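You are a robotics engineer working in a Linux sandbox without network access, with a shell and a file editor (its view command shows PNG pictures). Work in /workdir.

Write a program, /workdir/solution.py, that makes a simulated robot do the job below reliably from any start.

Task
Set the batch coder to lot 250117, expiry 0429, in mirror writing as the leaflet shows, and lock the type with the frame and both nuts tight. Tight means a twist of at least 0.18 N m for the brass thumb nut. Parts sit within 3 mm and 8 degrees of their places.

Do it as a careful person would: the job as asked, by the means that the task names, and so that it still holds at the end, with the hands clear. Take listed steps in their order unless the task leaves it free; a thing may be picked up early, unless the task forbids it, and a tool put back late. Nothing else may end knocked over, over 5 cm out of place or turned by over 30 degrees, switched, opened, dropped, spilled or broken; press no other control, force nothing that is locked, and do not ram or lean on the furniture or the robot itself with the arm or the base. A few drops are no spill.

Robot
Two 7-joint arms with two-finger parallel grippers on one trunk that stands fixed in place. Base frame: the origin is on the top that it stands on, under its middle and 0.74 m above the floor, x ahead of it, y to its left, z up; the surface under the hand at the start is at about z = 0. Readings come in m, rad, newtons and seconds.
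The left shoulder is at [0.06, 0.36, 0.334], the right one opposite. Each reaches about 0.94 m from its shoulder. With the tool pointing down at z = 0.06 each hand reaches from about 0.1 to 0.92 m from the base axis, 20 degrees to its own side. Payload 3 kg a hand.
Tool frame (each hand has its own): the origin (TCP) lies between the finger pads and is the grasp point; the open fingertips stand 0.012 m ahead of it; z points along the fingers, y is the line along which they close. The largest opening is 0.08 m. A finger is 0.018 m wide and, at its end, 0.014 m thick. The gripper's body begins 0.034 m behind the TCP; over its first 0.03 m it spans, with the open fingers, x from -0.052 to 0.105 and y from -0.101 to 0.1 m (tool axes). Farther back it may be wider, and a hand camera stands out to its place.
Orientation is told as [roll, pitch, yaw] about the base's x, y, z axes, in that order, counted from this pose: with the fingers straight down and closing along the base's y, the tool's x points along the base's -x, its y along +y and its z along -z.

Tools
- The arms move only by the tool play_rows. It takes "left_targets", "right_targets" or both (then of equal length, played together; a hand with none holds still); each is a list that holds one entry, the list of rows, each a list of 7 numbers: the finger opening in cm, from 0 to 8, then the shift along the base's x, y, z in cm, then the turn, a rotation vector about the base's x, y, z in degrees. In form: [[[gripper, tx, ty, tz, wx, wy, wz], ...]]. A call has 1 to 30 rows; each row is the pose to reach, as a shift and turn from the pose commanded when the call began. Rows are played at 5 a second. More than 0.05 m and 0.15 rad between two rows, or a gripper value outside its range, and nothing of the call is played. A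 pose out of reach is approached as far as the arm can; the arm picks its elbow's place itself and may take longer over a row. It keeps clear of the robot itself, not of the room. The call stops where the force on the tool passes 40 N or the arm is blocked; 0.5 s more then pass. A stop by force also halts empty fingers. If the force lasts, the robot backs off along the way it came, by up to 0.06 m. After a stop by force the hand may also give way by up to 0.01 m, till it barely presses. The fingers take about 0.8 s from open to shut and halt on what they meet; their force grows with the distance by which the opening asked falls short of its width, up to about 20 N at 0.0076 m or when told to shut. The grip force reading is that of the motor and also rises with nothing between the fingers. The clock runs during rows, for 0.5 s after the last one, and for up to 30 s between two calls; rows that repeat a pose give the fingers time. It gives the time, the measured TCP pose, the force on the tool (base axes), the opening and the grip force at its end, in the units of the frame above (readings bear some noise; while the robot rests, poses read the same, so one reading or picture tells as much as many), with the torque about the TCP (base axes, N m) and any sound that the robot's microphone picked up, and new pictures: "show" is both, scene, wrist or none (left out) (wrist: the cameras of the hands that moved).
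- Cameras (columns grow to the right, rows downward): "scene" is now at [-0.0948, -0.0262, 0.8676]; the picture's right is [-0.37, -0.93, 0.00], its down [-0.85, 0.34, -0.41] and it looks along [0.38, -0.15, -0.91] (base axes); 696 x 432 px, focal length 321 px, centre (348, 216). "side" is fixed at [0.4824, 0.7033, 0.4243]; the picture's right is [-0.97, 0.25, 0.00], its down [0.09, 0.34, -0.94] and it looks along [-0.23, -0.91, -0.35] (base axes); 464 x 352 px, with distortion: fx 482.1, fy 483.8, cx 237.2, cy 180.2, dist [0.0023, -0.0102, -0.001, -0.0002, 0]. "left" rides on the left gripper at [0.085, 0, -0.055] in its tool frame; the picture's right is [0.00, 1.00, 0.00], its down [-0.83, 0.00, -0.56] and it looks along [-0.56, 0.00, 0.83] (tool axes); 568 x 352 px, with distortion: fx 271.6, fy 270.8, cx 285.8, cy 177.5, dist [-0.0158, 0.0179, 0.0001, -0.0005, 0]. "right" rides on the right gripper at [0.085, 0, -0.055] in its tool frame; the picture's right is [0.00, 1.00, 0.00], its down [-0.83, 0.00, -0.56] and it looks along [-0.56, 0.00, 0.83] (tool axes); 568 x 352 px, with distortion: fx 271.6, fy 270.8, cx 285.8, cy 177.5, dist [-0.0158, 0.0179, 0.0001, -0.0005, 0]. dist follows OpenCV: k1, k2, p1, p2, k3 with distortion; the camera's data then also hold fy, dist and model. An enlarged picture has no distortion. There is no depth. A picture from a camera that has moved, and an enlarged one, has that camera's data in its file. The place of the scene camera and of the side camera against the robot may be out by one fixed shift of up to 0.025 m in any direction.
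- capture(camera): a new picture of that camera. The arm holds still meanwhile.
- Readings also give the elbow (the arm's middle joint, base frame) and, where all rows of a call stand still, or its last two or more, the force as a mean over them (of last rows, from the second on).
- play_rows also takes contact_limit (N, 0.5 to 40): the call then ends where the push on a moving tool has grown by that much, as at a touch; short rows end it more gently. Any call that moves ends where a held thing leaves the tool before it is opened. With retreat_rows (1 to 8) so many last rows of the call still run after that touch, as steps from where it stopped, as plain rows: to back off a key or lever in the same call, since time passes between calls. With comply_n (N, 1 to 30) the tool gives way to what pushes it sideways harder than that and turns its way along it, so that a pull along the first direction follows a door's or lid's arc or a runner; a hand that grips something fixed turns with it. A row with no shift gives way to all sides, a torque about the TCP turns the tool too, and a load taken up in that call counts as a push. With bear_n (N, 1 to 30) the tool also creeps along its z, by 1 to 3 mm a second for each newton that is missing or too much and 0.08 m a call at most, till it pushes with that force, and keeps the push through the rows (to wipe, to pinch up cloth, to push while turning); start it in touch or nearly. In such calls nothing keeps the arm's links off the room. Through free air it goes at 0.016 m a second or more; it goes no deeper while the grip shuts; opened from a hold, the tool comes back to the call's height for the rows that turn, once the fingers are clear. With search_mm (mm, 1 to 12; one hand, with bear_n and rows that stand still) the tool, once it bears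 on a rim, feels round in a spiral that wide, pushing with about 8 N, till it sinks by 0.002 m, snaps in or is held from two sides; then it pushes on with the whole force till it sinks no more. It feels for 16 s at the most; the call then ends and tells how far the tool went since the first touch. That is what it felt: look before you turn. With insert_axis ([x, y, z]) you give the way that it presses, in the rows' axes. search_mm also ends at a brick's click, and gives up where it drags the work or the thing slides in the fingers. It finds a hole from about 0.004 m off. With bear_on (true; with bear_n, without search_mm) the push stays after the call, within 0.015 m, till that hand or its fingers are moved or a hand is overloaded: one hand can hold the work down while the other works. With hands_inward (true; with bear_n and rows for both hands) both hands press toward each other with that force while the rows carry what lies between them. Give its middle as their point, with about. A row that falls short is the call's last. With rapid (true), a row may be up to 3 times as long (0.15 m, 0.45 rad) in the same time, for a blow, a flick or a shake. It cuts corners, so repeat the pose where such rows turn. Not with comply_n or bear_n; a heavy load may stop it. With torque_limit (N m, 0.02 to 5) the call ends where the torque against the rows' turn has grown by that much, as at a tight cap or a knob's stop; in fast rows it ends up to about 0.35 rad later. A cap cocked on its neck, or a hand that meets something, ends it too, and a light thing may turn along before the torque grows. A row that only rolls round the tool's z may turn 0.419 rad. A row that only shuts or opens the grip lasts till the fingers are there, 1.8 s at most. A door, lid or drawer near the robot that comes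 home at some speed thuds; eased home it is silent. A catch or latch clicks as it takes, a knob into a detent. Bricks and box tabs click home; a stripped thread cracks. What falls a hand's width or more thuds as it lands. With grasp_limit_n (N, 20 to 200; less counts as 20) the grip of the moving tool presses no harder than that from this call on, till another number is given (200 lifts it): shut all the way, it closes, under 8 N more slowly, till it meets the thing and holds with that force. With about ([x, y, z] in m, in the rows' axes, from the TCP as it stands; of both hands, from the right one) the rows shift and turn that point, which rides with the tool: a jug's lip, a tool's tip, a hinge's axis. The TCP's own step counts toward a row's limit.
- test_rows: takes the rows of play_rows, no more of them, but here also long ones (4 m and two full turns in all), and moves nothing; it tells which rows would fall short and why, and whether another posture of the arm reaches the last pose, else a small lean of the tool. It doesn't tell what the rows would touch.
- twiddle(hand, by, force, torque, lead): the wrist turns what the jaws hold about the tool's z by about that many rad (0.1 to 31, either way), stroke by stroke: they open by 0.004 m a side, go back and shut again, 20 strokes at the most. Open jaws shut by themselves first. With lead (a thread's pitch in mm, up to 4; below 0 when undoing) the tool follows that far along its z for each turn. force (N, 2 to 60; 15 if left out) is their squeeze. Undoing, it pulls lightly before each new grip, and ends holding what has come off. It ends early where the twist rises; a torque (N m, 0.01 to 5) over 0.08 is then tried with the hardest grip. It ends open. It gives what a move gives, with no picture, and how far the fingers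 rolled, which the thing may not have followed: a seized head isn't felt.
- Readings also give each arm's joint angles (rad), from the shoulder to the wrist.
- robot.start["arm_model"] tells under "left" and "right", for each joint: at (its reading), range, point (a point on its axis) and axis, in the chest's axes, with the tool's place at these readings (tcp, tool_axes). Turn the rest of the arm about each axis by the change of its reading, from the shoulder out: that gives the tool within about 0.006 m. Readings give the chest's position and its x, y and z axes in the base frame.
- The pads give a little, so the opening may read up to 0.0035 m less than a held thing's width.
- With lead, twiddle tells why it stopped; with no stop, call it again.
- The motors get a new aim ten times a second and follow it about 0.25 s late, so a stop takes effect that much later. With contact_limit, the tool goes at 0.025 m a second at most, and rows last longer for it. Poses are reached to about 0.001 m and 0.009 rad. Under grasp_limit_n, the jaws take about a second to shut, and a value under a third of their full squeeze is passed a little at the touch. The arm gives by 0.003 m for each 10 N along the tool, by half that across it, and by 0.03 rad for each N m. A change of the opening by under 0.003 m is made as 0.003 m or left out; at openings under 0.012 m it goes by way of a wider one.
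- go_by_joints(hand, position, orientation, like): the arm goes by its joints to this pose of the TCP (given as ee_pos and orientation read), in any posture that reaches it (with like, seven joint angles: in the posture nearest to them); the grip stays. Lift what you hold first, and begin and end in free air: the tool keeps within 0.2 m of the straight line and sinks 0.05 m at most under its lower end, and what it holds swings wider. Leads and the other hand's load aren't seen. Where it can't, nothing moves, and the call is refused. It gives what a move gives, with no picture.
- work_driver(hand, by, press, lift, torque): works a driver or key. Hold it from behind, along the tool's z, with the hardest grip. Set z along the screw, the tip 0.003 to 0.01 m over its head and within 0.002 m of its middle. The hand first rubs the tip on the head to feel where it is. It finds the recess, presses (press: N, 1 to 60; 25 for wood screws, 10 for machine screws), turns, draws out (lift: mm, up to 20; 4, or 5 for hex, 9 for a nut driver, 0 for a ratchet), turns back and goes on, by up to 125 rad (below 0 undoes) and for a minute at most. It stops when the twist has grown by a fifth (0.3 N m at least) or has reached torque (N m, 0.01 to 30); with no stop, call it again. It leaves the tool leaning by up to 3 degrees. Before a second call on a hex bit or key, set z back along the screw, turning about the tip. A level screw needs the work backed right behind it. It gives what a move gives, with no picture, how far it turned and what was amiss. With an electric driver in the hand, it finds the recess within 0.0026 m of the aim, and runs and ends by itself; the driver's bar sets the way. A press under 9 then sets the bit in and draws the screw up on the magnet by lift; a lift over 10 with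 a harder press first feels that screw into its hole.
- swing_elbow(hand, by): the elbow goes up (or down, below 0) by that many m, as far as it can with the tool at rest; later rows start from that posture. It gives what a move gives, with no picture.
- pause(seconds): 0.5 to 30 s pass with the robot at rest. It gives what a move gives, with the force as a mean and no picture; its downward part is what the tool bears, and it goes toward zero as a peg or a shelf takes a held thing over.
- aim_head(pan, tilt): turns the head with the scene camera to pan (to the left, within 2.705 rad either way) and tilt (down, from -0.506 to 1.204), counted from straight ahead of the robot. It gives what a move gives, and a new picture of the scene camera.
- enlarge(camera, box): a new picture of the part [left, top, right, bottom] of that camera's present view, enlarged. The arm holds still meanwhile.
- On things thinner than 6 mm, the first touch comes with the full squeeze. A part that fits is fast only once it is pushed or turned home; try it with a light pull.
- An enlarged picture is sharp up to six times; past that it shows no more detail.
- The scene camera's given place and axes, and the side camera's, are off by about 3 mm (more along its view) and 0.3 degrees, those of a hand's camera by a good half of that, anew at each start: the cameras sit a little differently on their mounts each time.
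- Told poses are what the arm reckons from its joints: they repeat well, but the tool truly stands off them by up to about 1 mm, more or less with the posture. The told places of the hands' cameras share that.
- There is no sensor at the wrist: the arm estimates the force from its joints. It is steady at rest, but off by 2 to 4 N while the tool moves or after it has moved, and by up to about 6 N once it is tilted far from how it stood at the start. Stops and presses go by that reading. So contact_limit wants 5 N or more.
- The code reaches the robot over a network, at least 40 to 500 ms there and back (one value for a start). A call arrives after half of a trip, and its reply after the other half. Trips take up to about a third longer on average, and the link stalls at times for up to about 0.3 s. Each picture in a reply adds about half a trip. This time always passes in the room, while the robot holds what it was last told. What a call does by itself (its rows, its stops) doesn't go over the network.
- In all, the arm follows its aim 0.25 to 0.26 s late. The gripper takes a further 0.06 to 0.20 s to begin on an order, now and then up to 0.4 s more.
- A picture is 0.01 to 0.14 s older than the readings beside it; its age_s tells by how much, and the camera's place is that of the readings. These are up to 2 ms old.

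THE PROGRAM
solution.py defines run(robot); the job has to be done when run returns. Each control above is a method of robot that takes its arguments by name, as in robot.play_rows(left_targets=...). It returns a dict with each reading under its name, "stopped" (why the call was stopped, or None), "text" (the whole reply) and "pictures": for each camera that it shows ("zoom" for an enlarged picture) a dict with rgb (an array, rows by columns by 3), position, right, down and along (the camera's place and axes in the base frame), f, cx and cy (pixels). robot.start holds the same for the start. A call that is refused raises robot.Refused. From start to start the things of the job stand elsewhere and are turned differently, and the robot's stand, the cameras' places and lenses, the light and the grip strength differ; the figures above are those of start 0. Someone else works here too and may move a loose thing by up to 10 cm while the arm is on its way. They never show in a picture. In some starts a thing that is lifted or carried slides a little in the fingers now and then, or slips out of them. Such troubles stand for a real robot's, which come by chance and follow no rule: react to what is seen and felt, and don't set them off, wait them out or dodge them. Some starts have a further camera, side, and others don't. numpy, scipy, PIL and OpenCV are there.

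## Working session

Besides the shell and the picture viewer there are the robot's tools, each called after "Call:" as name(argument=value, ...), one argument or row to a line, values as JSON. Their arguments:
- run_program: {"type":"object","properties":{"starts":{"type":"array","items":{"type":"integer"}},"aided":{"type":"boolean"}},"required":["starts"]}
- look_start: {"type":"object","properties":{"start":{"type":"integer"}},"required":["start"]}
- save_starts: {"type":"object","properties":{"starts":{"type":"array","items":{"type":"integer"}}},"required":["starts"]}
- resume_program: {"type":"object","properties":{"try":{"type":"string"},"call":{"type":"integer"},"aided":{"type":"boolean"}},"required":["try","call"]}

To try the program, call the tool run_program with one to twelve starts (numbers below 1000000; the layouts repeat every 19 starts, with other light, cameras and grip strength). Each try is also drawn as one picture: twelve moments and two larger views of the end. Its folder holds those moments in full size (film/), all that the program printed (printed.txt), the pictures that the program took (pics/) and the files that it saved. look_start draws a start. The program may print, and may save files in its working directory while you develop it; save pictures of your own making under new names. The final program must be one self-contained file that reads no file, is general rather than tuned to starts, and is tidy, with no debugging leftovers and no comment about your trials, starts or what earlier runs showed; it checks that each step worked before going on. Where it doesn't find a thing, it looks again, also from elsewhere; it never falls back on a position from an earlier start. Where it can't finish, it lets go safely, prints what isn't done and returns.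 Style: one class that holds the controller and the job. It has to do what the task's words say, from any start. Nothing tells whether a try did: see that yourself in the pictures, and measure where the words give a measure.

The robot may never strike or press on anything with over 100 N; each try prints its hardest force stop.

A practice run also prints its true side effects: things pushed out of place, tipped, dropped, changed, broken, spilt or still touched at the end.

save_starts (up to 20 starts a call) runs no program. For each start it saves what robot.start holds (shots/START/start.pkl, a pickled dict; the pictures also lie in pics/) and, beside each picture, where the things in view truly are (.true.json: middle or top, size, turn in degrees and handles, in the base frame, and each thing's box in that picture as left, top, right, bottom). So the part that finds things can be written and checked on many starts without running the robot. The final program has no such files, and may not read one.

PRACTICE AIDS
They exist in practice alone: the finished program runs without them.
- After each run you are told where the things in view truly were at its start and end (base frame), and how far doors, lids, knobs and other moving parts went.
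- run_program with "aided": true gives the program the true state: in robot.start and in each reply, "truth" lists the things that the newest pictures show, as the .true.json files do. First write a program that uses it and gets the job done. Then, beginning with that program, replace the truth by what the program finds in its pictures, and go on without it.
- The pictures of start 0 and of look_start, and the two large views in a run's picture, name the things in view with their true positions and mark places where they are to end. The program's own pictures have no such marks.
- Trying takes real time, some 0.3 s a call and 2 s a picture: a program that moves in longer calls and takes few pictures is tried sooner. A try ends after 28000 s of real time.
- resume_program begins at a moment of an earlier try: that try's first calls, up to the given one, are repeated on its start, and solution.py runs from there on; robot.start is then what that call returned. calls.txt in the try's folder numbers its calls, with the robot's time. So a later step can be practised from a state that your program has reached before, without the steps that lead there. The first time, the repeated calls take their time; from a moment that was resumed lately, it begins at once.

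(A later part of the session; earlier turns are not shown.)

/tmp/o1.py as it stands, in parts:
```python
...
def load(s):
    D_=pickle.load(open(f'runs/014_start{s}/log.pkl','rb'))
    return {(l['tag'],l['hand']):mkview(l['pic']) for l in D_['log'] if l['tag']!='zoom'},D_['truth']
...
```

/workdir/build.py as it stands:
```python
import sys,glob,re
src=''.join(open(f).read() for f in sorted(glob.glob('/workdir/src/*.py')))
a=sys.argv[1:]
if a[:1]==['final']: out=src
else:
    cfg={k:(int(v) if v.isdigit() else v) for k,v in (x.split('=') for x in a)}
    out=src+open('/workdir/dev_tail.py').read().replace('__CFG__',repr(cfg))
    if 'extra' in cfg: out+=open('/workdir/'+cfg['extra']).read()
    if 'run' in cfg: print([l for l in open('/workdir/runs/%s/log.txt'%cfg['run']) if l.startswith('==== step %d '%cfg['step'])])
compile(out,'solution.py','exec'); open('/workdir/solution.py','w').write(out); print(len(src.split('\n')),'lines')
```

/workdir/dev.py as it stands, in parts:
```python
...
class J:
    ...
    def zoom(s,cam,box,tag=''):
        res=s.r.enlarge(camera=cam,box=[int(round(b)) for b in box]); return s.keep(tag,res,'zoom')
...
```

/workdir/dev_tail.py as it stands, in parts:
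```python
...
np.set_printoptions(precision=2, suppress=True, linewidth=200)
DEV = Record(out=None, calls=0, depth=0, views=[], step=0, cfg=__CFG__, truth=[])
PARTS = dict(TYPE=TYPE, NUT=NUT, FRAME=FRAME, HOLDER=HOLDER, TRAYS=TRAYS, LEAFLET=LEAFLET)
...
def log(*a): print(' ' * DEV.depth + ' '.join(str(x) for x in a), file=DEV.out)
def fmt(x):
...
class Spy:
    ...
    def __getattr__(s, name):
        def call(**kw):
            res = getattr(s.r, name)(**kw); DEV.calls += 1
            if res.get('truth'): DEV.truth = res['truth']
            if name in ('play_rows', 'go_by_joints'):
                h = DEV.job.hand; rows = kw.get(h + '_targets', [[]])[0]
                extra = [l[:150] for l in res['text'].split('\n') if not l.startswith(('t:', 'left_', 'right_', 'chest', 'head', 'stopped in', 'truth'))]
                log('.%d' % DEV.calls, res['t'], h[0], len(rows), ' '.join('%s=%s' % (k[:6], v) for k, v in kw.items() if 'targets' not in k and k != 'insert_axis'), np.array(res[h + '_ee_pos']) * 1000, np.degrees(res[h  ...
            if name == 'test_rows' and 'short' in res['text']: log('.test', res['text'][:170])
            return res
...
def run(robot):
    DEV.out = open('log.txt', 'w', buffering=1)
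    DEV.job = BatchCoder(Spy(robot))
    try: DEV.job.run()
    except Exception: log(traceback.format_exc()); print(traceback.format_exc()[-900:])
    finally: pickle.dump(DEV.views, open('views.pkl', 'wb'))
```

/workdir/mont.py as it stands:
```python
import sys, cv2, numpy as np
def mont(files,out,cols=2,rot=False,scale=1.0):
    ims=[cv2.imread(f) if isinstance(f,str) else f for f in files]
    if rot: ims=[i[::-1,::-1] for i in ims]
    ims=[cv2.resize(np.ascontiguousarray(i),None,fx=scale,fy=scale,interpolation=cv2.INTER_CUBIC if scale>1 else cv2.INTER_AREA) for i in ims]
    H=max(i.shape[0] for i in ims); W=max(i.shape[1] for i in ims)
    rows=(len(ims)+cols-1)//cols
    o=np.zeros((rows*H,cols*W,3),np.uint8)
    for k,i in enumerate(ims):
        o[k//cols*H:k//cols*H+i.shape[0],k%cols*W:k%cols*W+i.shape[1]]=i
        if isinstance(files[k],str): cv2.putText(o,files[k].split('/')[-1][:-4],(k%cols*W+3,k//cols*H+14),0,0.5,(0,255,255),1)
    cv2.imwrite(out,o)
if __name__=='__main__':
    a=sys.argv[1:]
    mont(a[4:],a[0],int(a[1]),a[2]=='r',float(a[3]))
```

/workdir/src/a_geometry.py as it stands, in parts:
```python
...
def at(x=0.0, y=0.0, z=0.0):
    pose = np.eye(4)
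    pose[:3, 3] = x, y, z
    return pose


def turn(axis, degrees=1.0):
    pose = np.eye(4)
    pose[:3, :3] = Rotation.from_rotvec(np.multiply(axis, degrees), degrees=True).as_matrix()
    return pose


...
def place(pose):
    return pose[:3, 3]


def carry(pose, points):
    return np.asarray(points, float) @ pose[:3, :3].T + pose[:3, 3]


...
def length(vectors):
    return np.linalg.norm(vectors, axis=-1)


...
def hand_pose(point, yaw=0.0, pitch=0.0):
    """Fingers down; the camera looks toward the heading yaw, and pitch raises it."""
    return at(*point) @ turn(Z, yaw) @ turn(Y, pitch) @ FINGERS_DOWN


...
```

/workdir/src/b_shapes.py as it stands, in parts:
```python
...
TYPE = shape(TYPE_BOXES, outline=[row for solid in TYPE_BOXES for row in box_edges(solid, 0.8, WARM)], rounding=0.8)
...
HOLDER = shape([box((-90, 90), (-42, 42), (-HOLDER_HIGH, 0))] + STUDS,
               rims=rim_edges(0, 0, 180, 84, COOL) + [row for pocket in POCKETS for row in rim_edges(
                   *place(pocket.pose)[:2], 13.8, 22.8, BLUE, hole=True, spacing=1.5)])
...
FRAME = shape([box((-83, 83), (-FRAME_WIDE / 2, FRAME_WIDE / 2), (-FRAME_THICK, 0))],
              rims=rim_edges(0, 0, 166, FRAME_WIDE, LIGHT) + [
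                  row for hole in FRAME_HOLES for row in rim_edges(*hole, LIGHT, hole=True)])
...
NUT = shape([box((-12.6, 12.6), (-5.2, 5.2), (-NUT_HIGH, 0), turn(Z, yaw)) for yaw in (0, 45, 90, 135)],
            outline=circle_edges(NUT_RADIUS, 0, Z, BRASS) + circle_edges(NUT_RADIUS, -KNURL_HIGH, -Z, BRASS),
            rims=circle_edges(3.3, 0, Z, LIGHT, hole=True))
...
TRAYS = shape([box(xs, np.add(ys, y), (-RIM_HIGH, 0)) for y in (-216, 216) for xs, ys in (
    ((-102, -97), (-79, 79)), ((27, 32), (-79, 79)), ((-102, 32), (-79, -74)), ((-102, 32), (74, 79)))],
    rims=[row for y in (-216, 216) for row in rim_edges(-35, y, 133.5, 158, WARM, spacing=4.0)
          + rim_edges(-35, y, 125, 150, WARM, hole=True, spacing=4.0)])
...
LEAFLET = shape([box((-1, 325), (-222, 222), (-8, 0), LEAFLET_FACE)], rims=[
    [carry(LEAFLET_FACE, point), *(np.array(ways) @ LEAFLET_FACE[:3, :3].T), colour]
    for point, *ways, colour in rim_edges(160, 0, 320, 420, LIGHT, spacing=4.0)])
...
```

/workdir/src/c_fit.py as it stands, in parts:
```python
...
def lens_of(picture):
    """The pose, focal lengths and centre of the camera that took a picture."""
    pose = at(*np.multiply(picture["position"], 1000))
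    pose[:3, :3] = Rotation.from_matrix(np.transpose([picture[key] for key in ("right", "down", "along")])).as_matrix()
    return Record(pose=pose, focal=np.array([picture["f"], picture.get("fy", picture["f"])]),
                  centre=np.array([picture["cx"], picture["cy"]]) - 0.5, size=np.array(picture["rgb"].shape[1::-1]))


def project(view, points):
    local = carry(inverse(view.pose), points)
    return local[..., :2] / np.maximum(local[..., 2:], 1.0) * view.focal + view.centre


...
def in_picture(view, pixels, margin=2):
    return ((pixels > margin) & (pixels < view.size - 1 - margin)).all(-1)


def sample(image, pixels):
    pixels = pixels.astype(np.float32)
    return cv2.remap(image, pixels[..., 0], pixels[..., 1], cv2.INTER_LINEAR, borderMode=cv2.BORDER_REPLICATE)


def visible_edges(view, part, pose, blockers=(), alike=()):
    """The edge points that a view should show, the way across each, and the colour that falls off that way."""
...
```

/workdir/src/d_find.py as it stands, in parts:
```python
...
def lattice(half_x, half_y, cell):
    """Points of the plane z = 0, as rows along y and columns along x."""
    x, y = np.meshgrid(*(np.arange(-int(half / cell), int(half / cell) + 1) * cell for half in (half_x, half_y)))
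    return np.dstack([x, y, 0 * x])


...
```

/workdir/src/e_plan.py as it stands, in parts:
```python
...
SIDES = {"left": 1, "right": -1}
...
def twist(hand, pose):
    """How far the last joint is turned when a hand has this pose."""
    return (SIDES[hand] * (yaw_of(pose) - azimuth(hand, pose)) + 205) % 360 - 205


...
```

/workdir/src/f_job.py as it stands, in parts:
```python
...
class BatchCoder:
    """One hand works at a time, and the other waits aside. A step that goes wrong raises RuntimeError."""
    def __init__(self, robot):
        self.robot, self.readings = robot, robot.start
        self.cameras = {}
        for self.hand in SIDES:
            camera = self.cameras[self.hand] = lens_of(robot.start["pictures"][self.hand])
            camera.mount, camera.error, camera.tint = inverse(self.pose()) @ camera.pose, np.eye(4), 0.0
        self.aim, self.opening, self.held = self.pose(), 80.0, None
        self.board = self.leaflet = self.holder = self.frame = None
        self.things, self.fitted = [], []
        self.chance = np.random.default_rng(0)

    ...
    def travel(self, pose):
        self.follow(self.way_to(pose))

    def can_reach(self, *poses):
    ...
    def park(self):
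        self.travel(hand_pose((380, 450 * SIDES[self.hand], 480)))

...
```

View /workdir/runs/015_start14/film.png

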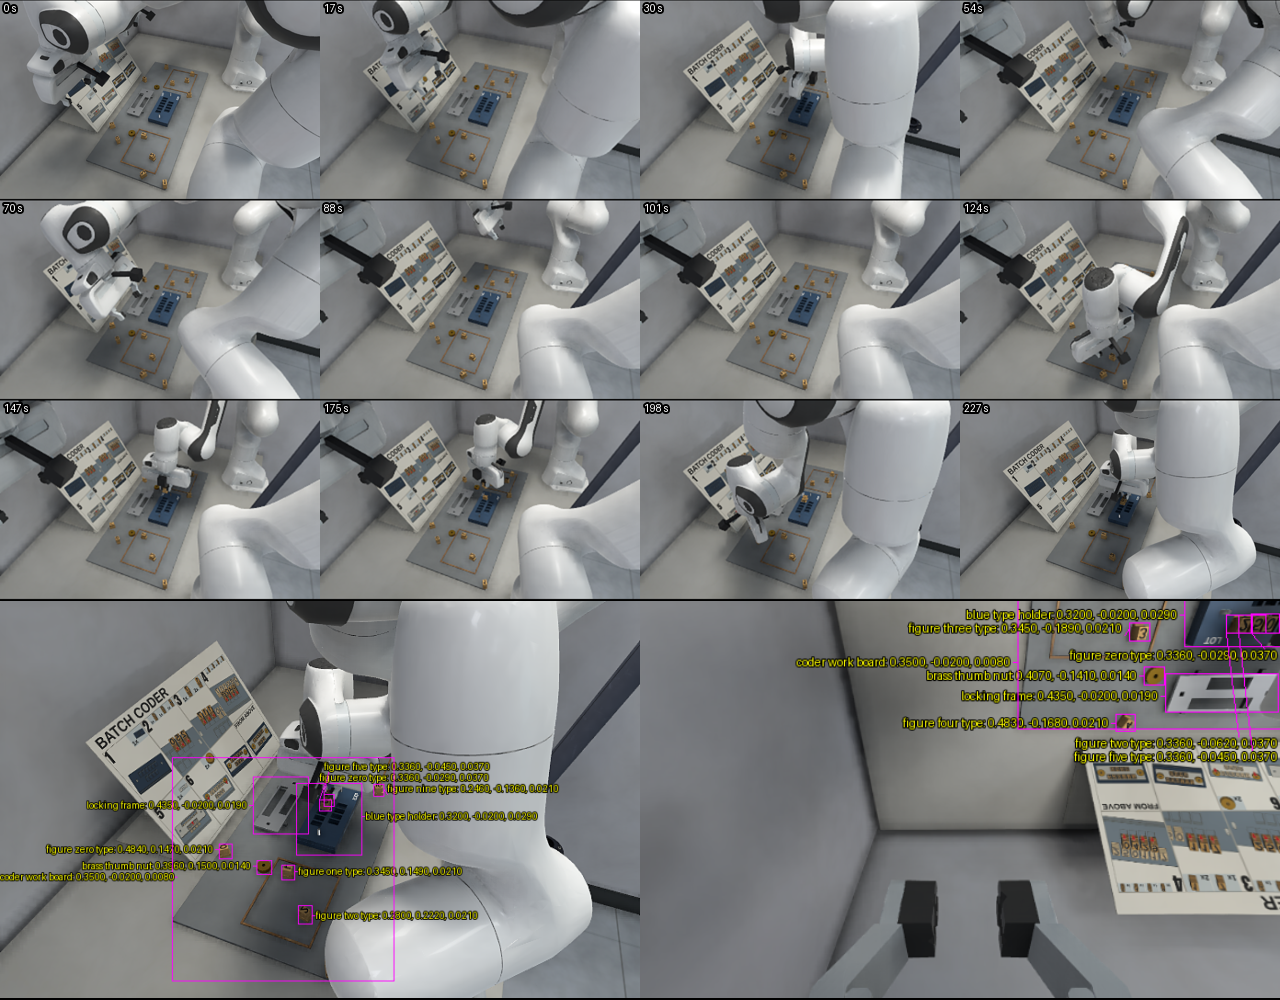

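```bash
cd /workdir && grep -n 'leant' runs/015_start14/log.txt | head -3 | cut -c150-520; sed -n '/^.108/,$p' runs/015_start14/log.txt | sed 's/ \["\(left\|right\) joints allow.*//' | cut -c1-200 | head -64; ls runs/015_start14/film
```

```text
ed (forearm on something outside); the commanded pose is now t ["right joints allow a turn about the tool's z of: [3.665, -4.538]", 'the right forearm leant on something, up to 130 N', 'hardest press of base, trunk or arm so far: 102 N', 'stops so far: 1']
bout the tool's z of: [3.665, -4.538]", 'the right forearm leant on something, up to 10 N', 'hardest press of base, trunk or arm so far: 102 N', 'stops so far: 1']
ed; the commanded pose is now the measured one ["right joints allow a turn about the tool's z of: [3.491, -4.712]", 'the right forearm leant on something, up to 50 N', 'hardest press of base, trunk or arm so far: 102 N', 'stops so far: 2']
.108 147.1 r 20  [336.1 -63.   97.8] [ 0.  -0.4 89.9] F [-1.0, 2.3, 0.7] Tz 0.06 w 16.2 33.2 q3 0.4 q7 -38 
> look_at_work arr
 fit 109 TYPE P[336.2 -64.6  70. ] y-90.1 l0.9 moved [ 0.79  0.74  1.04 -0.05 -1.34  0.01] share 1.00
 fit 109 HOLDER P[319.8 -21.   32. ] y-89.9 l0.0 moved [ 0.04 -0.21  0.03  0.03 -0.01 -0.01] share 0.95
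.110 148.0 r 1  [334.8 -63.2  76.8] [-0.2 -1.5 89.9] F [0.8, 1.5, 0.8] Tz -0.03 w 16.2 33.1 q3 0.3 q7 -36 
.111 149.2 r 3 contac=9 [335.2 -63.2  65.1] [-0.1 -1.5 89.9] F [-0.6, 1.0, 0.8] Tz 0.09 w 16.2 32.7 q3 0.3 q7 -33 
> look_at_work arr
 fit 112 TYPE P[335.1 -64.6  37.1] y-90.1 l0.6 moved [ 0.1   0.03 -0.02  0.03 -0.81  0.02] share 0.98
 fit 112 HOLDER P[319.7 -21.5  32.2] y-89.9 l0.1 moved [ 0.51 -0.12  0.2  -0.03 -0.06  0.07] share 0.88
.113 150.0 r 1  [335.3 -63.4  61.7] [ 0.1 -1.9 89.9] F [0.0, 0.7, 1.3] Tz 0.07 w 16.2 32.8 q3 0.3 q7 -34 
.114 156.1 r 3 bear_n=8 search=3 [335.9 -62.1  51.4] [ 0.4 -1.3 90.4] F [-2.9, -0.5, 2.0] Tz 0.02 w 16.2 32.8 q3 0.3 q7 -32  row 3 (right hand): it sank and bears again, or is held from two sides; the
> height_over P[42.5 16.  -8. ] y-0.0 l0.0
< height_over -0.83
> release 19.70 30
 .115 157.3 r 1 grasp_=50 [335.9 -62.   51.4] [ 0.4 -1.3 90.4] F [-2.1, 0.6, -0.5] Tz 0.03 w 20.2 0.0 q3 0.3 q7 -32 
 .116 158.1 r 1  [336.  -62.6  81. ] [ 0.3 -1.4 90.3] F [0.4, 2.2, -1.0] Tz 0.06 w 20.2 0.0 q3 0.4 q7 -37 
read 117 2 0.87 
==== step 3 type 2, a 5 after call 117 cpu 7
> find TYPE 5
< find <upright 5 [ 418.2 -306.6   18.8] y99 z-78 l0 g6.50152 s1.66>
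> choose_grasp <upright 5 [ 418.2 -306.6   18.8] y99 z-78 l0 g6.50152 s1.66> [P[335.8 -47.   24.2] y-89.9 l0.0] [left,right]
< choose_grasp <fit right H[ 418.2 -306.7   35.3] y-81.2 p0.0 o34 c0.0>
> inspect <upright 5 [ 418.2 -306.6   18.8] y99 z-78 l0 g6.50152 s1.66> <fit right H[ 418.2 -306.7   35.3] y-81.2 p0.0 o34 c0.0>
 .120 162.9 r 20  [ 403.3 -261.7   91.6] [  0.1  -0.2 -49.9] F [-2.5, 1.1, 0.7] Tz 0.09 w 34.2 0.0 q3 0.0 q7 66 
 .121 164.7 r 6  [ 417.9 -306.8   88.3] [  0.   -0.1 -81.3] F [-0.1, 1.3, 0.1] Tz 0.02 w 34.2 0.1 q3 -0.0 q7 90 
 > identify [ 418.2 -306.6   18.8]
 < identify <upright 5 [ 418.  -307.    19.6] y99 z-81 l1 g6.50152 s1.63>
< inspect <upright 5 [ 418.  -307.    19.6] y99 z-81 l1 g6.50152 s1.63>
> choose_grasp <upright 5 [ 418.  -307.    19.6] y99 z-81 l1 g6.50152 s1.63> [P[335.8 -47.   24.2] y-89.9 l0.0] [left,right]
< choose_grasp <fit right H[ 418.  -307.1   36.1] y-81.2 p0.0 o34 c0.0>
> pick <upright 5 [ 418.  -307.    19.6] y99 z-81 l1 g6.50152 s1.63> <fit right H[ 418.  -307.1   36.1] y-81.2 p0.0 o34 c0.0>
 .125 166.8 r 5  [ 417.9 -307.    71.3] [  0.    0.  -81.3] F [-2.6, 1.2, 0.1] Tz 0.02 w 34.2 0.0 q3 -0.0 q7 89 
 .126 168.9 r 8 contac=9 [ 418.9 -307.2   36. ] [  0.   -0.1 -81.2] F [0.1, 1.2, 2.1] Tz -0.06 w 34.2 0.1 q3 -0.0 q7 88 
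 .127 169.9 r 1 grasp_=50 [ 418.8 -307.2   35.9] [  0.   -0.1 -81.2] F [0.1, 1.4, 1.9] Tz -0.06 w 16.2 33.0 q3 -0.0 q7 88 
 .128 170.7 r 1  [ 417.4 -306.4   70.8] [  0.1   0.  -81.2] F [0.5, 1.4, -1.6] Tz 0.04 w 16.2 33.5 q3 -0.0 q7 89 
.129 175.2 r 20  [350.7 -93.4  97.1] [-0.1 -0.1 59. ] F [-0.3, 0.2, 0.1] Tz 0.03 w 16.2 32.8 q3 0.3 q7 -13 
.130 177.0 r 6  [336.2 -46.5  98.1] [ 0.1 -0.2 90.2] F [-0.9, 0.0, -0.9] Tz -0.04 w 16.2 32.9 q3 0.4 q7 -36 
> look_at_work arr
 fit 131 TYPE P[335.9 -48.8  69.9] y-90.0 l1.1 moved [ 1.16  0.5   0.68 -0.24 -1.25 -0.16] share 1.00
 fit 131 HOLDER P[319.9 -21.1  32. ] y-89.9 l0.0 moved [-0.43  0.17 -0.23  0.02 -0.02 -0.03] share 0.97
.132 177.9 r 1  [335.  -45.4  77.6] [-0.4 -1.2 90.2] F [-0.9, 0.4, 0.7] Tz 0.04 w 16.2 33.2 q3 0.4 q7 -32 
.133 179.0 r 3 contac=9 [335.7 -45.5  65.2] [-0.4 -1.2 90.3] F [0.2, 0.4, 1.7] Tz 0.25 w 16.2 33.0 q3 0.3 q7 -30 
> look_at_work arr
 fit 134 TYPE P[335.7 -47.4  36.9] y-89.9 l0.1 moved [ 0.08  0.03  0.1  -0.06  0.05 -0.  ] share 0.94
 fit 134 HOLDER P[319.9 -21.4  32.2] y-89.9 l0.1 moved [ 0.29  0.06  0.15 -0.05 -0.05 -0.03] share 0.87
.135 179.9 r 1  [335.8 -45.9  61.7] [-0.4 -1.2 90.2] F [-0.7, 0.2, 0.6] Tz 0.13 w 16.2 33.8 q3 0.3 q7 -29 
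.136 186.8 r 3 bear_n=8 search=3 [335.3 -44.7  51.7] [-1.1 -1.2 90. ] F [0.1, 0.9, 0.6] Tz -0.06 w 16.2 32.2 q3 0.2 q7 -26  row 3 (right hand): it sank and bears again, or is held from two sides; the 
> height_over P[25.5 16.  -8. ] y-0.0 l0.0
< height_over -0.68
> release 19.70 30
 .137 188.1 r 1 grasp_=50 [335.3 -44.7  51.6] [-1.1 -1.2 90. ] F [-1.5, 1.0, -0.1] Tz -0.07 w 20.2 0.1 q3 0.2 q7 -26 
 .138 188.9 r 1  [335.4 -44.7  81. ] [-1.1 -1.2 90. ] F [-1.6, 2.3, 0.5] Tz -0.01 w 20.2 0.1 q3 0.3 q7 -31 
read 139 5 0.87 
==== step 4 type 3, a 0 after call 139 cpu 7
> find TYPE 0
< find <upright 0 [428.6 201.5  19. ] y47 z-11 l0 g6.50152 s1.68>
> choose_grasp <upright 0 [428.6 201.5  19. ] y47 z-11 l0 g6.50152 s1.68> [P[335.9 -29.8  24.2] y-89.9 l0.0,P[335.9 -29.8  24.2] y90.1 l0.0] [left,right]
 .140 192.9 r 17  [ 379.9 -450.2  480. ] [ 0.1  0.  -0.1] F [-0.9, 1.8, 0.2] Tz -0.11 w 20.2 0.0 q3 -0.0 q7 -14 
< choose_grasp <fit left H[428.7 201.5  35.5] y-132.7 p0.0 o34 c0.3>
> inspect <upright 0 [428.6 201.5  19. ] y47 z-11 l0 g6.50152 s1.68> <fit left H[428.7 201.5  35.5] y-132.7 p0.0 o34 c0.3>
 .143 198.1 l 20  [428.6 201.4  91.8] [  -0.1    0.  -132.5] F [-0.5, 0.3, 0.7] Tz -0.1 w 34.6 0.0 q3 0.0 q7 -109 
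 .144 198.8 l 1  [428.5 201.4  88.9] [  -0.1   -0.1 -132.5] F [-0.4, -0.5, 0.3] Tz -0.13 w 34.6 0.1 q3 0.0 q7 -109 
 > identify [428.6 201.5  19. ]
 < identify <upright 0 [428.9 201.2  19.5] y-133 z-128 l1 g6.50152 s1.64>
00_0s.png
01_17s.png
02_30s.png
03_54s.png
04_70s.png
05_88s.png
06_101s.png
07_124s.png
08_147s.png
09_175s.png
10_198s.png
11_227s.png
```

```bash
cd /workdir && cat > devlib.py <<'E'
import sys, pickle, json, glob
_src=''.join(open(f).read() for f in sorted(glob.glob('/workdir/src/*.py')))
exec(compile(_src,'lib','exec'))
np.set_printoptions(precision=2,suppress=True,linewidth=170)
PARTS = dict(TYPE=TYPE, NUT=NUT, FRAME=FRAME, HOLDER=HOLDER, TRAYS=TRAYS, LEAFLET=LEAFLET)
def mkview(p,corr=np.eye(4),blockers=()):
    v=lens_of(p); v.told=v.pose; v.pose=v.pose@corr; v.rgb=p['rgb']; v.smooth=cv2.GaussianBlur(np.float32(p['rgb']),(0,0),0.7); v.blockers=list(blockers); return v
def draw(view,items,blockers=(),scale=1):
    im=cv2.resize(np.ascontiguousarray(view.rgb[:,:,::-1]),None,fx=scale,fy=scale,interpolation=cv2.INTER_CUBIC)
    for part,pose in items:
        pt,_,_=visible_edges(view,part,pose,blockers)
        for u in project(view,pt): cv2.circle(im,tuple(int(round(x*16)) for x in (u+.5)*scale-.5),12,(0,0,255) if part is not TYPE else (0,255,0),-1,cv2.LINE_AA,4)
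    return np.ascontiguousarray(im[::-1,::-1])
def truth_pose(t,z): return at(t['centre'][0]*1000,t['centre'][1]*1000,z)@turn(Z,t['yaw'])
class U(pickle.Unpickler):
    def persistent_load(s, k): return PARTS[k]
def run_dir(n): return glob.glob('/workdir/runs/%s*'%n)[0]
def load_view(run,n):
    d=run_dir(run); v=[v for v in pickle.load(open(d+'/views.pkl','rb')) if v.n==n][0]
    allv=[x.n for x in pickle.load(open(d+'/views.pkl','rb'))]
    f=sorted(glob.glob(d+'/pics/*zoom.png'))[allv.index(n)]
    v.rgb=cv2.imread(f)[:,:,::-1].copy(); v.smooth=cv2.GaussianBlur(np.float32(v.rgb),(0,0),0.7); return v
E
cat > /tmp/t3.py <<'E'
import sys; sys.path.insert(0,'/workdir')
from devlib import *
from mont import mont
ims=[]
for s in range(19):
    st=pickle.load(open(f'shots/{s}/start.pkl','rb')); v=mkview(st['pictures']['scene'])
    P=lattice(900,700,6); P=np.dstack([300-P[...,1],-P[...,0],P[...,2]])
    px=project(v,P); im=(sample(v.rgb,px)*in_picture(v,px)[...,None])[:,:,::-1].astype(np.uint8).copy()
    for y in (-700,-600,600,700): cv2.line(im,(150-int(y/6),0),(150-int(y/6),25),(0,0,255)); cv2.line(im,(150-int(y/6),205),(150-int(y/6),232),(0,0,255))
    cv2.putText(im,str(s),(130,220),0,.6,(0,255,255)); ims.append(im)
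mont(ims,'v/walls.png',4)
E
python3 /tmp/t3.py; ls runs/015_start14/pics | head -12; ls runs/015_start14/pics | wc -l
```

```text
000_left.json
000_left.png
000_right.json
000_right.png
000_scene.json
000_scene.png
000_side.json
000_side.png
005_zoom.json
005_zoom.png
008_zoom.json
008_zoom.png
110
```

View /workdir/v/walls.png

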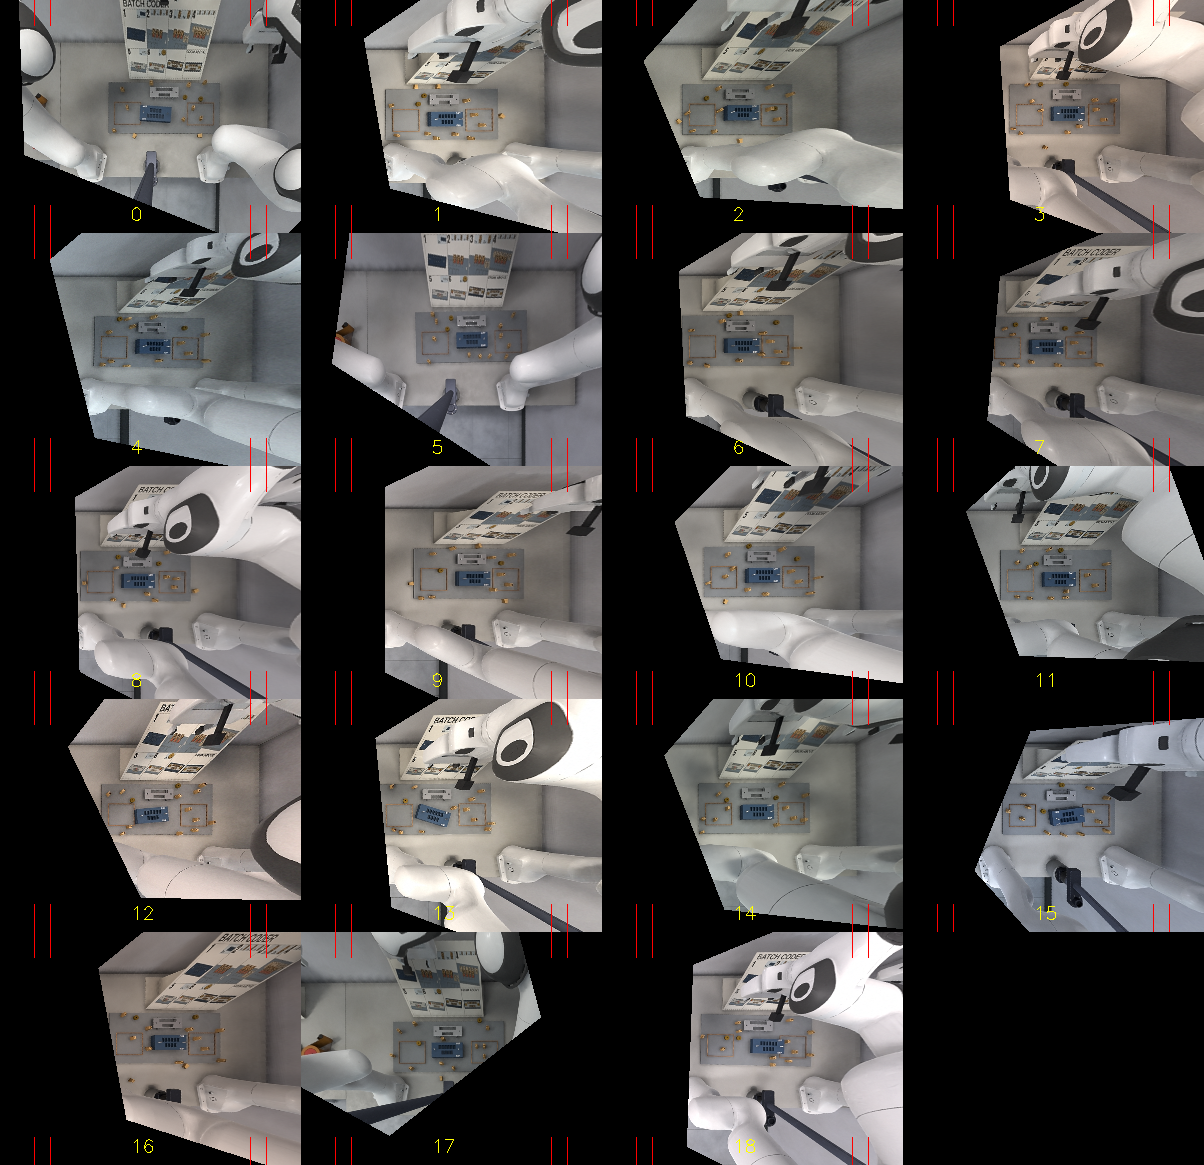

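```bash
cd /workdir && python3 - <<'E'
p='dev_tail.py'; s=open(p).read()
s=s.replace("'stopped in', 'truth'))]","'stopped in', 'truth', 'left joints allow', 'right joints allow', 'hardest press', 'stops so far', 'the left tool went', 'the right tool went'))]")
s=s.replace("            if name == 'test_rows' and","""            if 'left_joint angles' in res: DEV.joints.append((DEV.calls, name, DEV.job.hand, {k: v for k, v in res.items() if k.startswith(('left_', 'right_'))}))
            if name == 'test_rows' and""").replace("truth=[])","truth=[], joints=[])")
s=s.replace("finally: pickle.dump(DEV.views, open('views.pkl', 'wb'))","finally: pickle.dump(DEV.views, open('views.pkl', 'wb')); pickle.dump(DEV.joints, open('joints.pkl', 'wb'))")
s=s.replace("for k, v in kw.items() if 'targets' not in k and k != 'insert_axis')","for k, v in kw.items() if not isinstance(v, list))")
open(p,'w').write(s)
E
python3 build.py last=2
cat > /tmp/t4.py <<'E'
import sys; sys.path.insert(0,'/workdir')
from devlib import *
for s in range(19):
    st=pickle.load(open(f'shots/{s}/start.pkl','rb')); v=mkview(st['pictures']['scene'])
    fr=[t for f in glob.glob(f'shots/{s}/pics/*.true.json') for t in json.load(open(f))['things'] if 'frame' in t['name']][0]
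    ys=np.arange(-480,-820,-2.); xs=np.arange(330,700,5.)
    P=np.dstack(np.broadcast_arrays(xs[:,None],ys[None],0.)); px=project(v,P); g=sample(v.smooth,px).mean(-1); g=np.log(g+5)
    d=np.median(g[:,12:]+g[:,:-12]-2*g[:,6:-6],0); k=d.argmax()
    print(s,'wall',ys[6+k],round(d[k],2),'board',fr['centre'][0]*1000-85,fr['centre'][1]*1000,'diff',ys[6+k]-fr['centre'][1]*1000, 'cam',place(v.pose).round(), 'elbow',st['right_elbow'])
E
python3 /tmp/t4.py
```

```text
1323 lines
0 wall -710.0 0.46 board 350.0 -70.0 diff -640.0 cam [-95. -26. 868.] elbow [-0.0768, -0.3439, 0.63]
1 wall -566.0 0.23 board 300.0 80.0 diff -646.0 cam [243. 878. 709.] elbow [0.1701, -0.269, 0.6279]
2 wall -516.0 0.2 board 350.0 80.0 diff -596.0 cam [ 47. 911. 653.] elbow [0.2509, -0.225, 0.5619]
3 wall -682.0 0.24 board 350.0 -70.0 diff -612.0 cam [238. 600. 700.] elbow [0.0791, -0.3371, 0.6591]
4 wall -620.0 0.13 board 346.0 0.0 diff -620.0 cam [ 155. 1054.  807.] elbow [0.2161, -0.3188, 0.618]
5 wall -748.0 0.31 board 347.0 -118.0 diff -630.0 cam [-100.  -39.  868.] elbow [0.1211, -0.3459, 0.655]
6 wall -528.0 0.13 board 350.0 80.0 diff -608.0 cam [315. 796. 609.] elbow [0.2341, -0.2827, 0.6001]
7 wall -530.0 0.2 board 340.0 73.0 diff -603.0 cam [341. 762. 608.] elbow [0.165, -0.293, 0.636]
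8 wall -518.0 0.0 board 350.0 80.0 diff -598.0 cam [280. 704. 715.] elbow [0.1541, -0.3093, 0.642]
9 wall -714.0 0.15 board 350.0 -120.0 diff -594.0 cam [317. 973. 840.] elbow [0.0922, -0.361, 0.659]
10 wall -654.0 0.23 board 350.0 -20.0 diff -634.0 cam [125. 700. 637.] elbow [0.147, -0.315, 0.646]
11 wall -636.0 0.0 board 350.0 -20.0 diff -616.0 cam [170. 696. 768.] elbow [0.2221, -0.3149, 0.6141]
12 wall -658.0 0.26 board 350.0 -20.0 diff -638.0 cam [ 96. 613. 729.] elbow [0.097, -0.3519, 0.658]
13 wall -546.0 0.02 board 348.0 103.0 diff -649.0 cam [231. 686. 743.] elbow [0.1589, -0.3011, 0.64]
14 wall -628.0 0.27 board 350.0 -20.0 diff -608.0 cam [ 94. 615. 698.] elbow [0.121, -0.334, 0.6539]
15 wall -656.0 0.22 board 350.0 -20.0 diff -636.0 cam [541. 690. 668.] elbow [0.1261, -0.3399, 0.653]
16 wall -698.0 0.16 board 350.0 -70.0 diff -628.0 cam [242. 685. 627.] elbow [0.101, -0.3619, 0.6581]
17 wall -548.0 0.0 board 300.0 30.0 diff -578.0 cam [-102. -266.  899.] elbow [0.261, -0.304, 0.585]
18 wall -716.0 0.0 board 349.0 -11.0 diff -705.0 cam [264. 614. 813.] elbow [0.119, -0.355, 0.655]
```

Call:
run_program(
  starts=[14],
)

```text
start 14: the program ran to its end; ended at 142 s after 103 calls; force stops 0; side effects: pressed on wall left with the arm or base; picture: runs/016_start14/film.png
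truly, at the start (base frame, m): blue type holder middle [0.32, -0.02, 0.029], turned -90.0 degrees; figure zero type middle [0.429, 0.201, 0.021], turned 47.0 degrees; figure zero type middle [0.484, 0.147, 0.021], turned 131.0 degrees; figure one type middle [0.345, 0.149, 0.021], turned -85.0 degrees; figure one type middle [0.206, 0.298, 0.021], turned 27.0 degrees; figure two type middle [0.28, 0.222, 0.021], turned 77.0 degrees; figure two type middle [0.283, 0.293, 0.021], turned 147.0 degrees; figure four type middle [0.483, -0.168, 0.021], turned -113.0 degrees; figure five type middle [0.418, -0.306, 0.021], turned 99.0 degrees; figure seven type middle [0.274, -0.295, 0.021], turned 87.0 degrees; figure nine type middle [0.246, -0.136, 0.021], turned 115.0 degrees; locking frame middle [0.435, -0.02, 0.019], turned -90.0 degrees; brass thumb nut middle [0.396, 0.15, 0.014], turned -90.0 degrees; brass thumb nut middle [0.407, -0.141, 0.014], turned -170.0 degrees; coder leaflet middle [0.625, -0.02, 0.133], turned -90.0 degrees; figure three type middle [0.345, -0.189, 0.021], turned -88.0 degrees
truly, at the end (base frame, m): blue type holder middle [0.32, -0.02, 0.029], turned -90.0 degrees; figure zero type middle [0.429, 0.201, 0.021], turned 47.0 degrees; figure zero type middle [0.484, 0.147, 0.021], turned 131.0 degrees; figure one type middle [0.345, 0.149, 0.021], turned -85.0 degrees; figure one type middle [0.206, 0.298, 0.021], turned 27.0 degrees; figure two type middle [0.28, 0.222, 0.021], turned 77.0 degrees; figure two type middle [0.336, -0.062, 0.037], turned -89.0 degrees; figure four type middle [0.483, -0.168, 0.021], turned -113.0 degrees; figure five type middle [0.418, -0.306, 0.021], turned 99.0 degrees; figure seven type middle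 [0.274, -0.295, 0.021], turned 87.0 degrees; figure nine type middle [0.246, -0.136, 0.021], turned 115.0 degrees; locking frame middle [0.435, -0.02, 0.019], turned -90.0 degrees; brass thumb nut middle [0.396, 0.15, 0.014], turned -90.0 degrees; brass thumb nut middle [0.407, -0.141, 0.014], turned -170.0 degrees; coder work board middle [0.35, -0.02, 0.008], turned -90.0 degrees; figure three type middle [0.345, -0.189, 0.021], turned -88.0 degrees
Trouble with type 1, a 2: stopped in row 3 (right hand): the arm was blocked (forearm on something outside); the commanded pose is now the measured one
The coder is set and locked.
```

```bash
cd /workdir && python3 - <<'E'
import pickle,numpy as np
np.set_printoptions(precision=2,suppress=True,linewidth=200)
for n,name,h,r in pickle.load(open('runs/016_start14/joints.pkl','rb'))[:34]:
    print(n,h[0],*[f"| {np.array(r[s+'_ee_pos'])*1000} {np.array(r[s+'_joint angles'])} e{(np.array(r[s+'_elbow'])*1000).round()}".replace('. ',' ') if s==h or abs(r[s+'_joint angles'][2]-last[s])>.05 else '' for last in [globals().setdefault('L',{'left':0,'right':0})] for s in ('left','right')])
    for s in L: L[s]=r[s+'_joint angles'][2]
st=pickle.load(open('shots/14/start.pkl','rb')); print(st['arm_model']['right'])
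E
```

```text
1 r | [480.9 255.6 297.5] [ 0.09 -0.3   0.15  2.49  0.05  0.95  0.2 ] e[ 42 349 660.] | [ 379.5 -450.2  480.2] [ 0.06 -0.74 -0.23  2.34 -0.15  1.53 -0.1 ] e[ -92 -388  622.]
2 l | [379.7 450.3 479.6] [-0.07 -0.72 -0.14  2.34 -0.09  1.52 -0.17] e[-88 362 625.] 
3 r  | [ 429.7 -169.8  280.2] [ 0.29 -0.09  0.11  2.27  0.18  1.37  0.33] e[ 108 -336  656.]
5 r  | [ 339.9 -229.5  270 ] [ 0.25 -0.24  0.06  2.48  0.2   1.54  0.23] e[  63 -354  661.]
7 r  | [ 379.5 -450.6  479.9] [ 0.07 -0.74 -0.23  2.34 -0.16  1.53 -0.1 ] e[ -92 -389  622.]
8 l | [430.1 170  280.5] [ 0.15 -0.1   0.24  2.27  0.18  1.37  0.31] e[106 333 656.] 
10 l | [339.4 230.1 270.8] [ 0.12 -0.24  0.18  2.48  0.22  1.55  0.21] e[ 60 345 660.] 
12 l | [309.1 -17.1 130.6] [ 0.4   0.12  0.57  2.56 -0.14  0.49  1.09] e[142 277 639.] 
14 l | [318.6  -7.9 130.4] [ 0.22  0.13  0.71  2.56 -0.18  0.49 -0.48] e[148 285 639.] 
16 l | [328.9 -17.3 130.5] [ 0.02  0.21  0.89  2.51 -0.33  0.53 -1.95] e[176 294 632.] 
18 l | [369  349.1 404.8] [-0.59 -0.92  0.46  2.58  0.37  1.44 -1.03] e[-92 215 584.] 
19 l | [379.9 450.3 480.5] [-0.89 -0.8   0.41  2.33  0.29  1.57 -0.6 ] e[-24 204 608.] 
20 r  | [310.2 -20.3 131.7] [ 0.36  0.03  0.56  2.66 -0.04  0.45  0.96] e[ 119 -290  648.]
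22 r  | [320.7 -29.8 131.9] [ 0.3   0.03  0.59  2.66 -0.03  0.46 -0.65] e[ 121 -293  648.]
24 r  | [330.8 -19.5 132.3] [ 0.24  0.07  0.65  2.62 -0.1   0.47 -2.17] e[ 134 -291  644.]
26 r  | [ 398.8 -123.9  234.6] [ 0.04 -0.13  0.59  2.42 -0.03  1.11 -0.32] e[  85 -313  656.]
27 r  | [ 429.9 -170.5  280.1] [-0.08 -0.1   0.47  2.27  0.21  1.37  0.29] e[ 103 -326  656.]
38 r  | [ 340.1 -229.5  269.9] [-0.15 -0.27  0.44  2.48  0.27  1.56  0.15] e[  54 -323  659.]
40 r  | [ 380.1 -450.3  480.3] [-0.3  -0.71  0.02  2.34  0.01  1.51 -0.29] e[ -77 -316  627.]
41 l | [429.6 169.7 280 ] [-1.02 -0.42  1.32  2.25  0.49  1.5   0.04] e[ 70 223 631.] 
47 l | [339.5 229.5 269.7] [-0.85 -0.53  1.1   2.45  0.48  1.69 -0.11] e[ 31 215 625.] 
50 l | [420.3 300.1 379.9] [-0.76 -0.86  0.73  2.49  0.54  1.38 -0.33] e[-46 183 587.] 
51 l | [420.1 300  379.8] [-0.21 -0.64  0.32  2.52  0.2   1.24 -0.02] e[-58 309 634.] 
56 l | [379.8 450.3 480.2] [-0.31 -0.71  0.03  2.34  0.02  1.52 -0.29] e[-76 314 627.] 
59 r  | [ 378.9 -452.2  478.2] [ 0.63 -0.91 -0.56  2.32 -0.45  1.66  0.23] e[ -82 -517  583.]
60 r  | [ 378.9 -452.1  478.2] [ 0.63 -0.91 -0.56  2.32 -0.45  1.66  0.23] e[ -82 -517  583.]
61 r  | [ 378.9 -452.1  478.2] [ 0.63 -0.91 -0.56  2.32 -0.45  1.66  0.23] e[ -82 -517  583.]
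62 r  | [ 429.6 -170   279.8] [ 0.98 -0.11 -0.56  2.28  0.12  1.35  0.39] e[ 116 -357  656.]
64 r  | [ 339.7 -229.9  270 ] [ 0.96 -0.3  -0.63  2.49  0.07  1.52  0.37] e[  83 -412  656.]
66 r  | [ 380  -450.4  480.1] [ 0.65 -0.92 -0.58  2.31 -0.45  1.66  0.23] e[ -80 -522  581.]
67 l | [429.8 169.8 280.4] [-0.1  -0.1   0.49  2.27  0.21  1.38  0.29] e[104 325 656.] 
69 l | [340.4 229.9 269.7] [-0.12 -0.26  0.41  2.48  0.26  1.56  0.16] e[ 56 326 659.] 
75 l | [380  449.9 480.8] [-0.3  -0.71  0.02  2.34  0.01  1.51 -0.29] e[-76 315 628.] 
78 r  | [287.3 255.5 112.7] [ 1.16  0.61  0.06  1.79 -0.05  0.75  1.81] e[ 154 -130  546.]
{'at': [0.2974, -0.05201, 0.07976, 2.2787, 0.00506, 0.91525, 0.37402], 'range': [[-2.86234, 2.86234], [-1.72788, 1.72788], [-2.86234, 2.86234], [0.10472, 3.03687], [-2.86234, 2.86234], [-0.57596, 3.12414], [-3.64774, 2.07694]], 'point': [[0.06, -0.36, 0.0], [0.06, -0.36, 0.0], [0.0443, -0.3648, 0.3156], [0.1209, -0.3345, 0.3199], [0.4509, -0.2046, 0.151], [0.4509, -0.2046, 0.151], [0.5327, -0.1724, 0.0439]], 'axis': [[0.0, 0.0, 1.0], [-0.293, 0.9561, 0.0], [-0.0496, -0.0152, 0.9987], [-0.3682, 0.9297, -0.0041], [0.7376, 0.2894, -0.6101], [-0.3653, 0.9309, -0.0001], [-0.0005, -0.0003, -1.0]], 'slides': [False, False, False, False, False, False, False], 'tcp': [0.5327, -0.1725, -0.0561], 'tool_axes': [[-1.0, 0.0002, 0.0005], [0.0002, 1.0, -0.0003], [-0.0005, -0.0003, -1.0]]}
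```

```bash
cd /workdir && python3 - <<'E'
p='dev_tail.py'; s=open(p).read()
s=s.replace("if k.startswith(('left_', 'right_'))}))","if k.startswith(('left_', 'right_'))}, kw))")
s=s.replace("if name == 'test_rows' and 'short' in res['text']","if name == 'test_rows' and res['text'] != 'every row is in reach'")
s=s.replace("if name in ('play_rows', 'go_by_joints'):","if name in ('play_rows', 'go_by_joints', 'swing_elbow'):")
open(p,'w').write(s)
p='src/f_job.py'; s=open(p).read()
s=s.replace("hand_pose((380, 450 * SIDES[self.hand], 480))","hand_pose((450, 310 * SIDES[self.hand], 510))")
open(p,'w').write(s)
E
cat > x1.py <<'E'
def exp(self):
    rng=np.random.default_rng(1)
    self.park(); self.hand='left'; self.aim=self.pose(); self.park()
    for k in range(44):
        if k%6==5: pose=hand_pose((450,310,510))
        else:
            while True:
                pose=hand_pose((rng.uniform(220,470),rng.uniform(-330,380),rng.uniform(95,130)),rng.uniform(-180,180),rng.choice([0,0,0,25,45,-25]))
                if -185<twist('left',pose)<100 and length(carry(pose,-200*Z)[:2]-[60,360])>300: break
        log('goal',fmt(pose),round(twist('left',pose)))
        if self.can_reach(pose):
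            try: self.travel(pose)
            except RuntimeError as e: log(e)
        if k>=22 and k%2:
            self.readings=self.robot.swing_elbow(hand='left',by=0.3); self.aim=self.pose()
BatchCoder.run=exp
E
python3 build.py extra=x1.py
```

```text
1323 lines
```

Call:
run_program(
  starts=[14],
)

```text
start 14: the program ran to its end; ended at 241 s after 122 calls; force stops 0; side effects: none; picture: runs/017_start14/film.png
truly, at the start (base frame, m): blue type holder middle [0.32, -0.02, 0.029], turned -90.0 degrees; figure zero type middle [0.429, 0.201, 0.021], turned 47.0 degrees; figure zero type middle [0.484, 0.147, 0.021], turned 131.0 degrees; figure one type middle [0.345, 0.149, 0.021], turned -85.0 degrees; figure one type middle [0.206, 0.298, 0.021], turned 27.0 degrees; figure two type middle [0.28, 0.222, 0.021], turned 77.0 degrees; figure two type middle [0.283, 0.293, 0.021], turned 147.0 degrees; figure four type middle [0.483, -0.168, 0.021], turned -113.0 degrees; figure five type middle [0.418, -0.306, 0.021], turned 99.0 degrees; figure seven type middle [0.274, -0.295, 0.021], turned 87.0 degrees; figure nine type middle [0.246, -0.136, 0.021], turned 115.0 degrees; locking frame middle [0.435, -0.02, 0.019], turned -90.0 degrees; brass thumb nut middle [0.396, 0.15, 0.014], turned -90.0 degrees; brass thumb nut middle [0.407, -0.141, 0.014], turned -170.0 degrees; coder leaflet middle [0.625, -0.02, 0.133], turned -90.0 degrees; figure three type middle [0.345, -0.189, 0.021], turned -88.0 degrees
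truly, at the end (base frame, m): blue type holder middle [0.32, -0.02, 0.029], turned -90.0 degrees; figure zero type middle [0.429, 0.201, 0.021], turned 47.0 degrees; figure zero type middle [0.484, 0.147, 0.021], turned 131.0 degrees; figure one type middle [0.345, 0.149, 0.021], turned -85.0 degrees; figure one type middle [0.206, 0.298, 0.021], turned 27.0 degrees; figure two type middle [0.28, 0.222, 0.021], turned 77.0 degrees; figure two type middle [0.283, 0.293, 0.021], turned 147.0 degrees; figure four type middle [0.483, -0.168, 0.021], turned -113.0 degrees; figure five type middle [0.418, -0.306, 0.021], turned 99.0 degrees; figure seven type middle [0.274, -0.295, 0.021], turned 87.0 degrees; figure nine type middle [0.246, -0.136, 0.021], turned 115.0 degrees; locking frame middle [0.435, -0.02, 0.019], turned -90.0 degrees; brass thumb nut middle [0.396, 0.15, 0.014], turned -90.0 degrees; brass thumb nut middle [0.407, -0.141, 0.014], turned -170.0 degrees; figure three type middle [0.345, -0.189, 0.021], turned -88.0 degrees; figure eight type middle [0.285, -0.235, 0.021], turned -93.0 degrees
```

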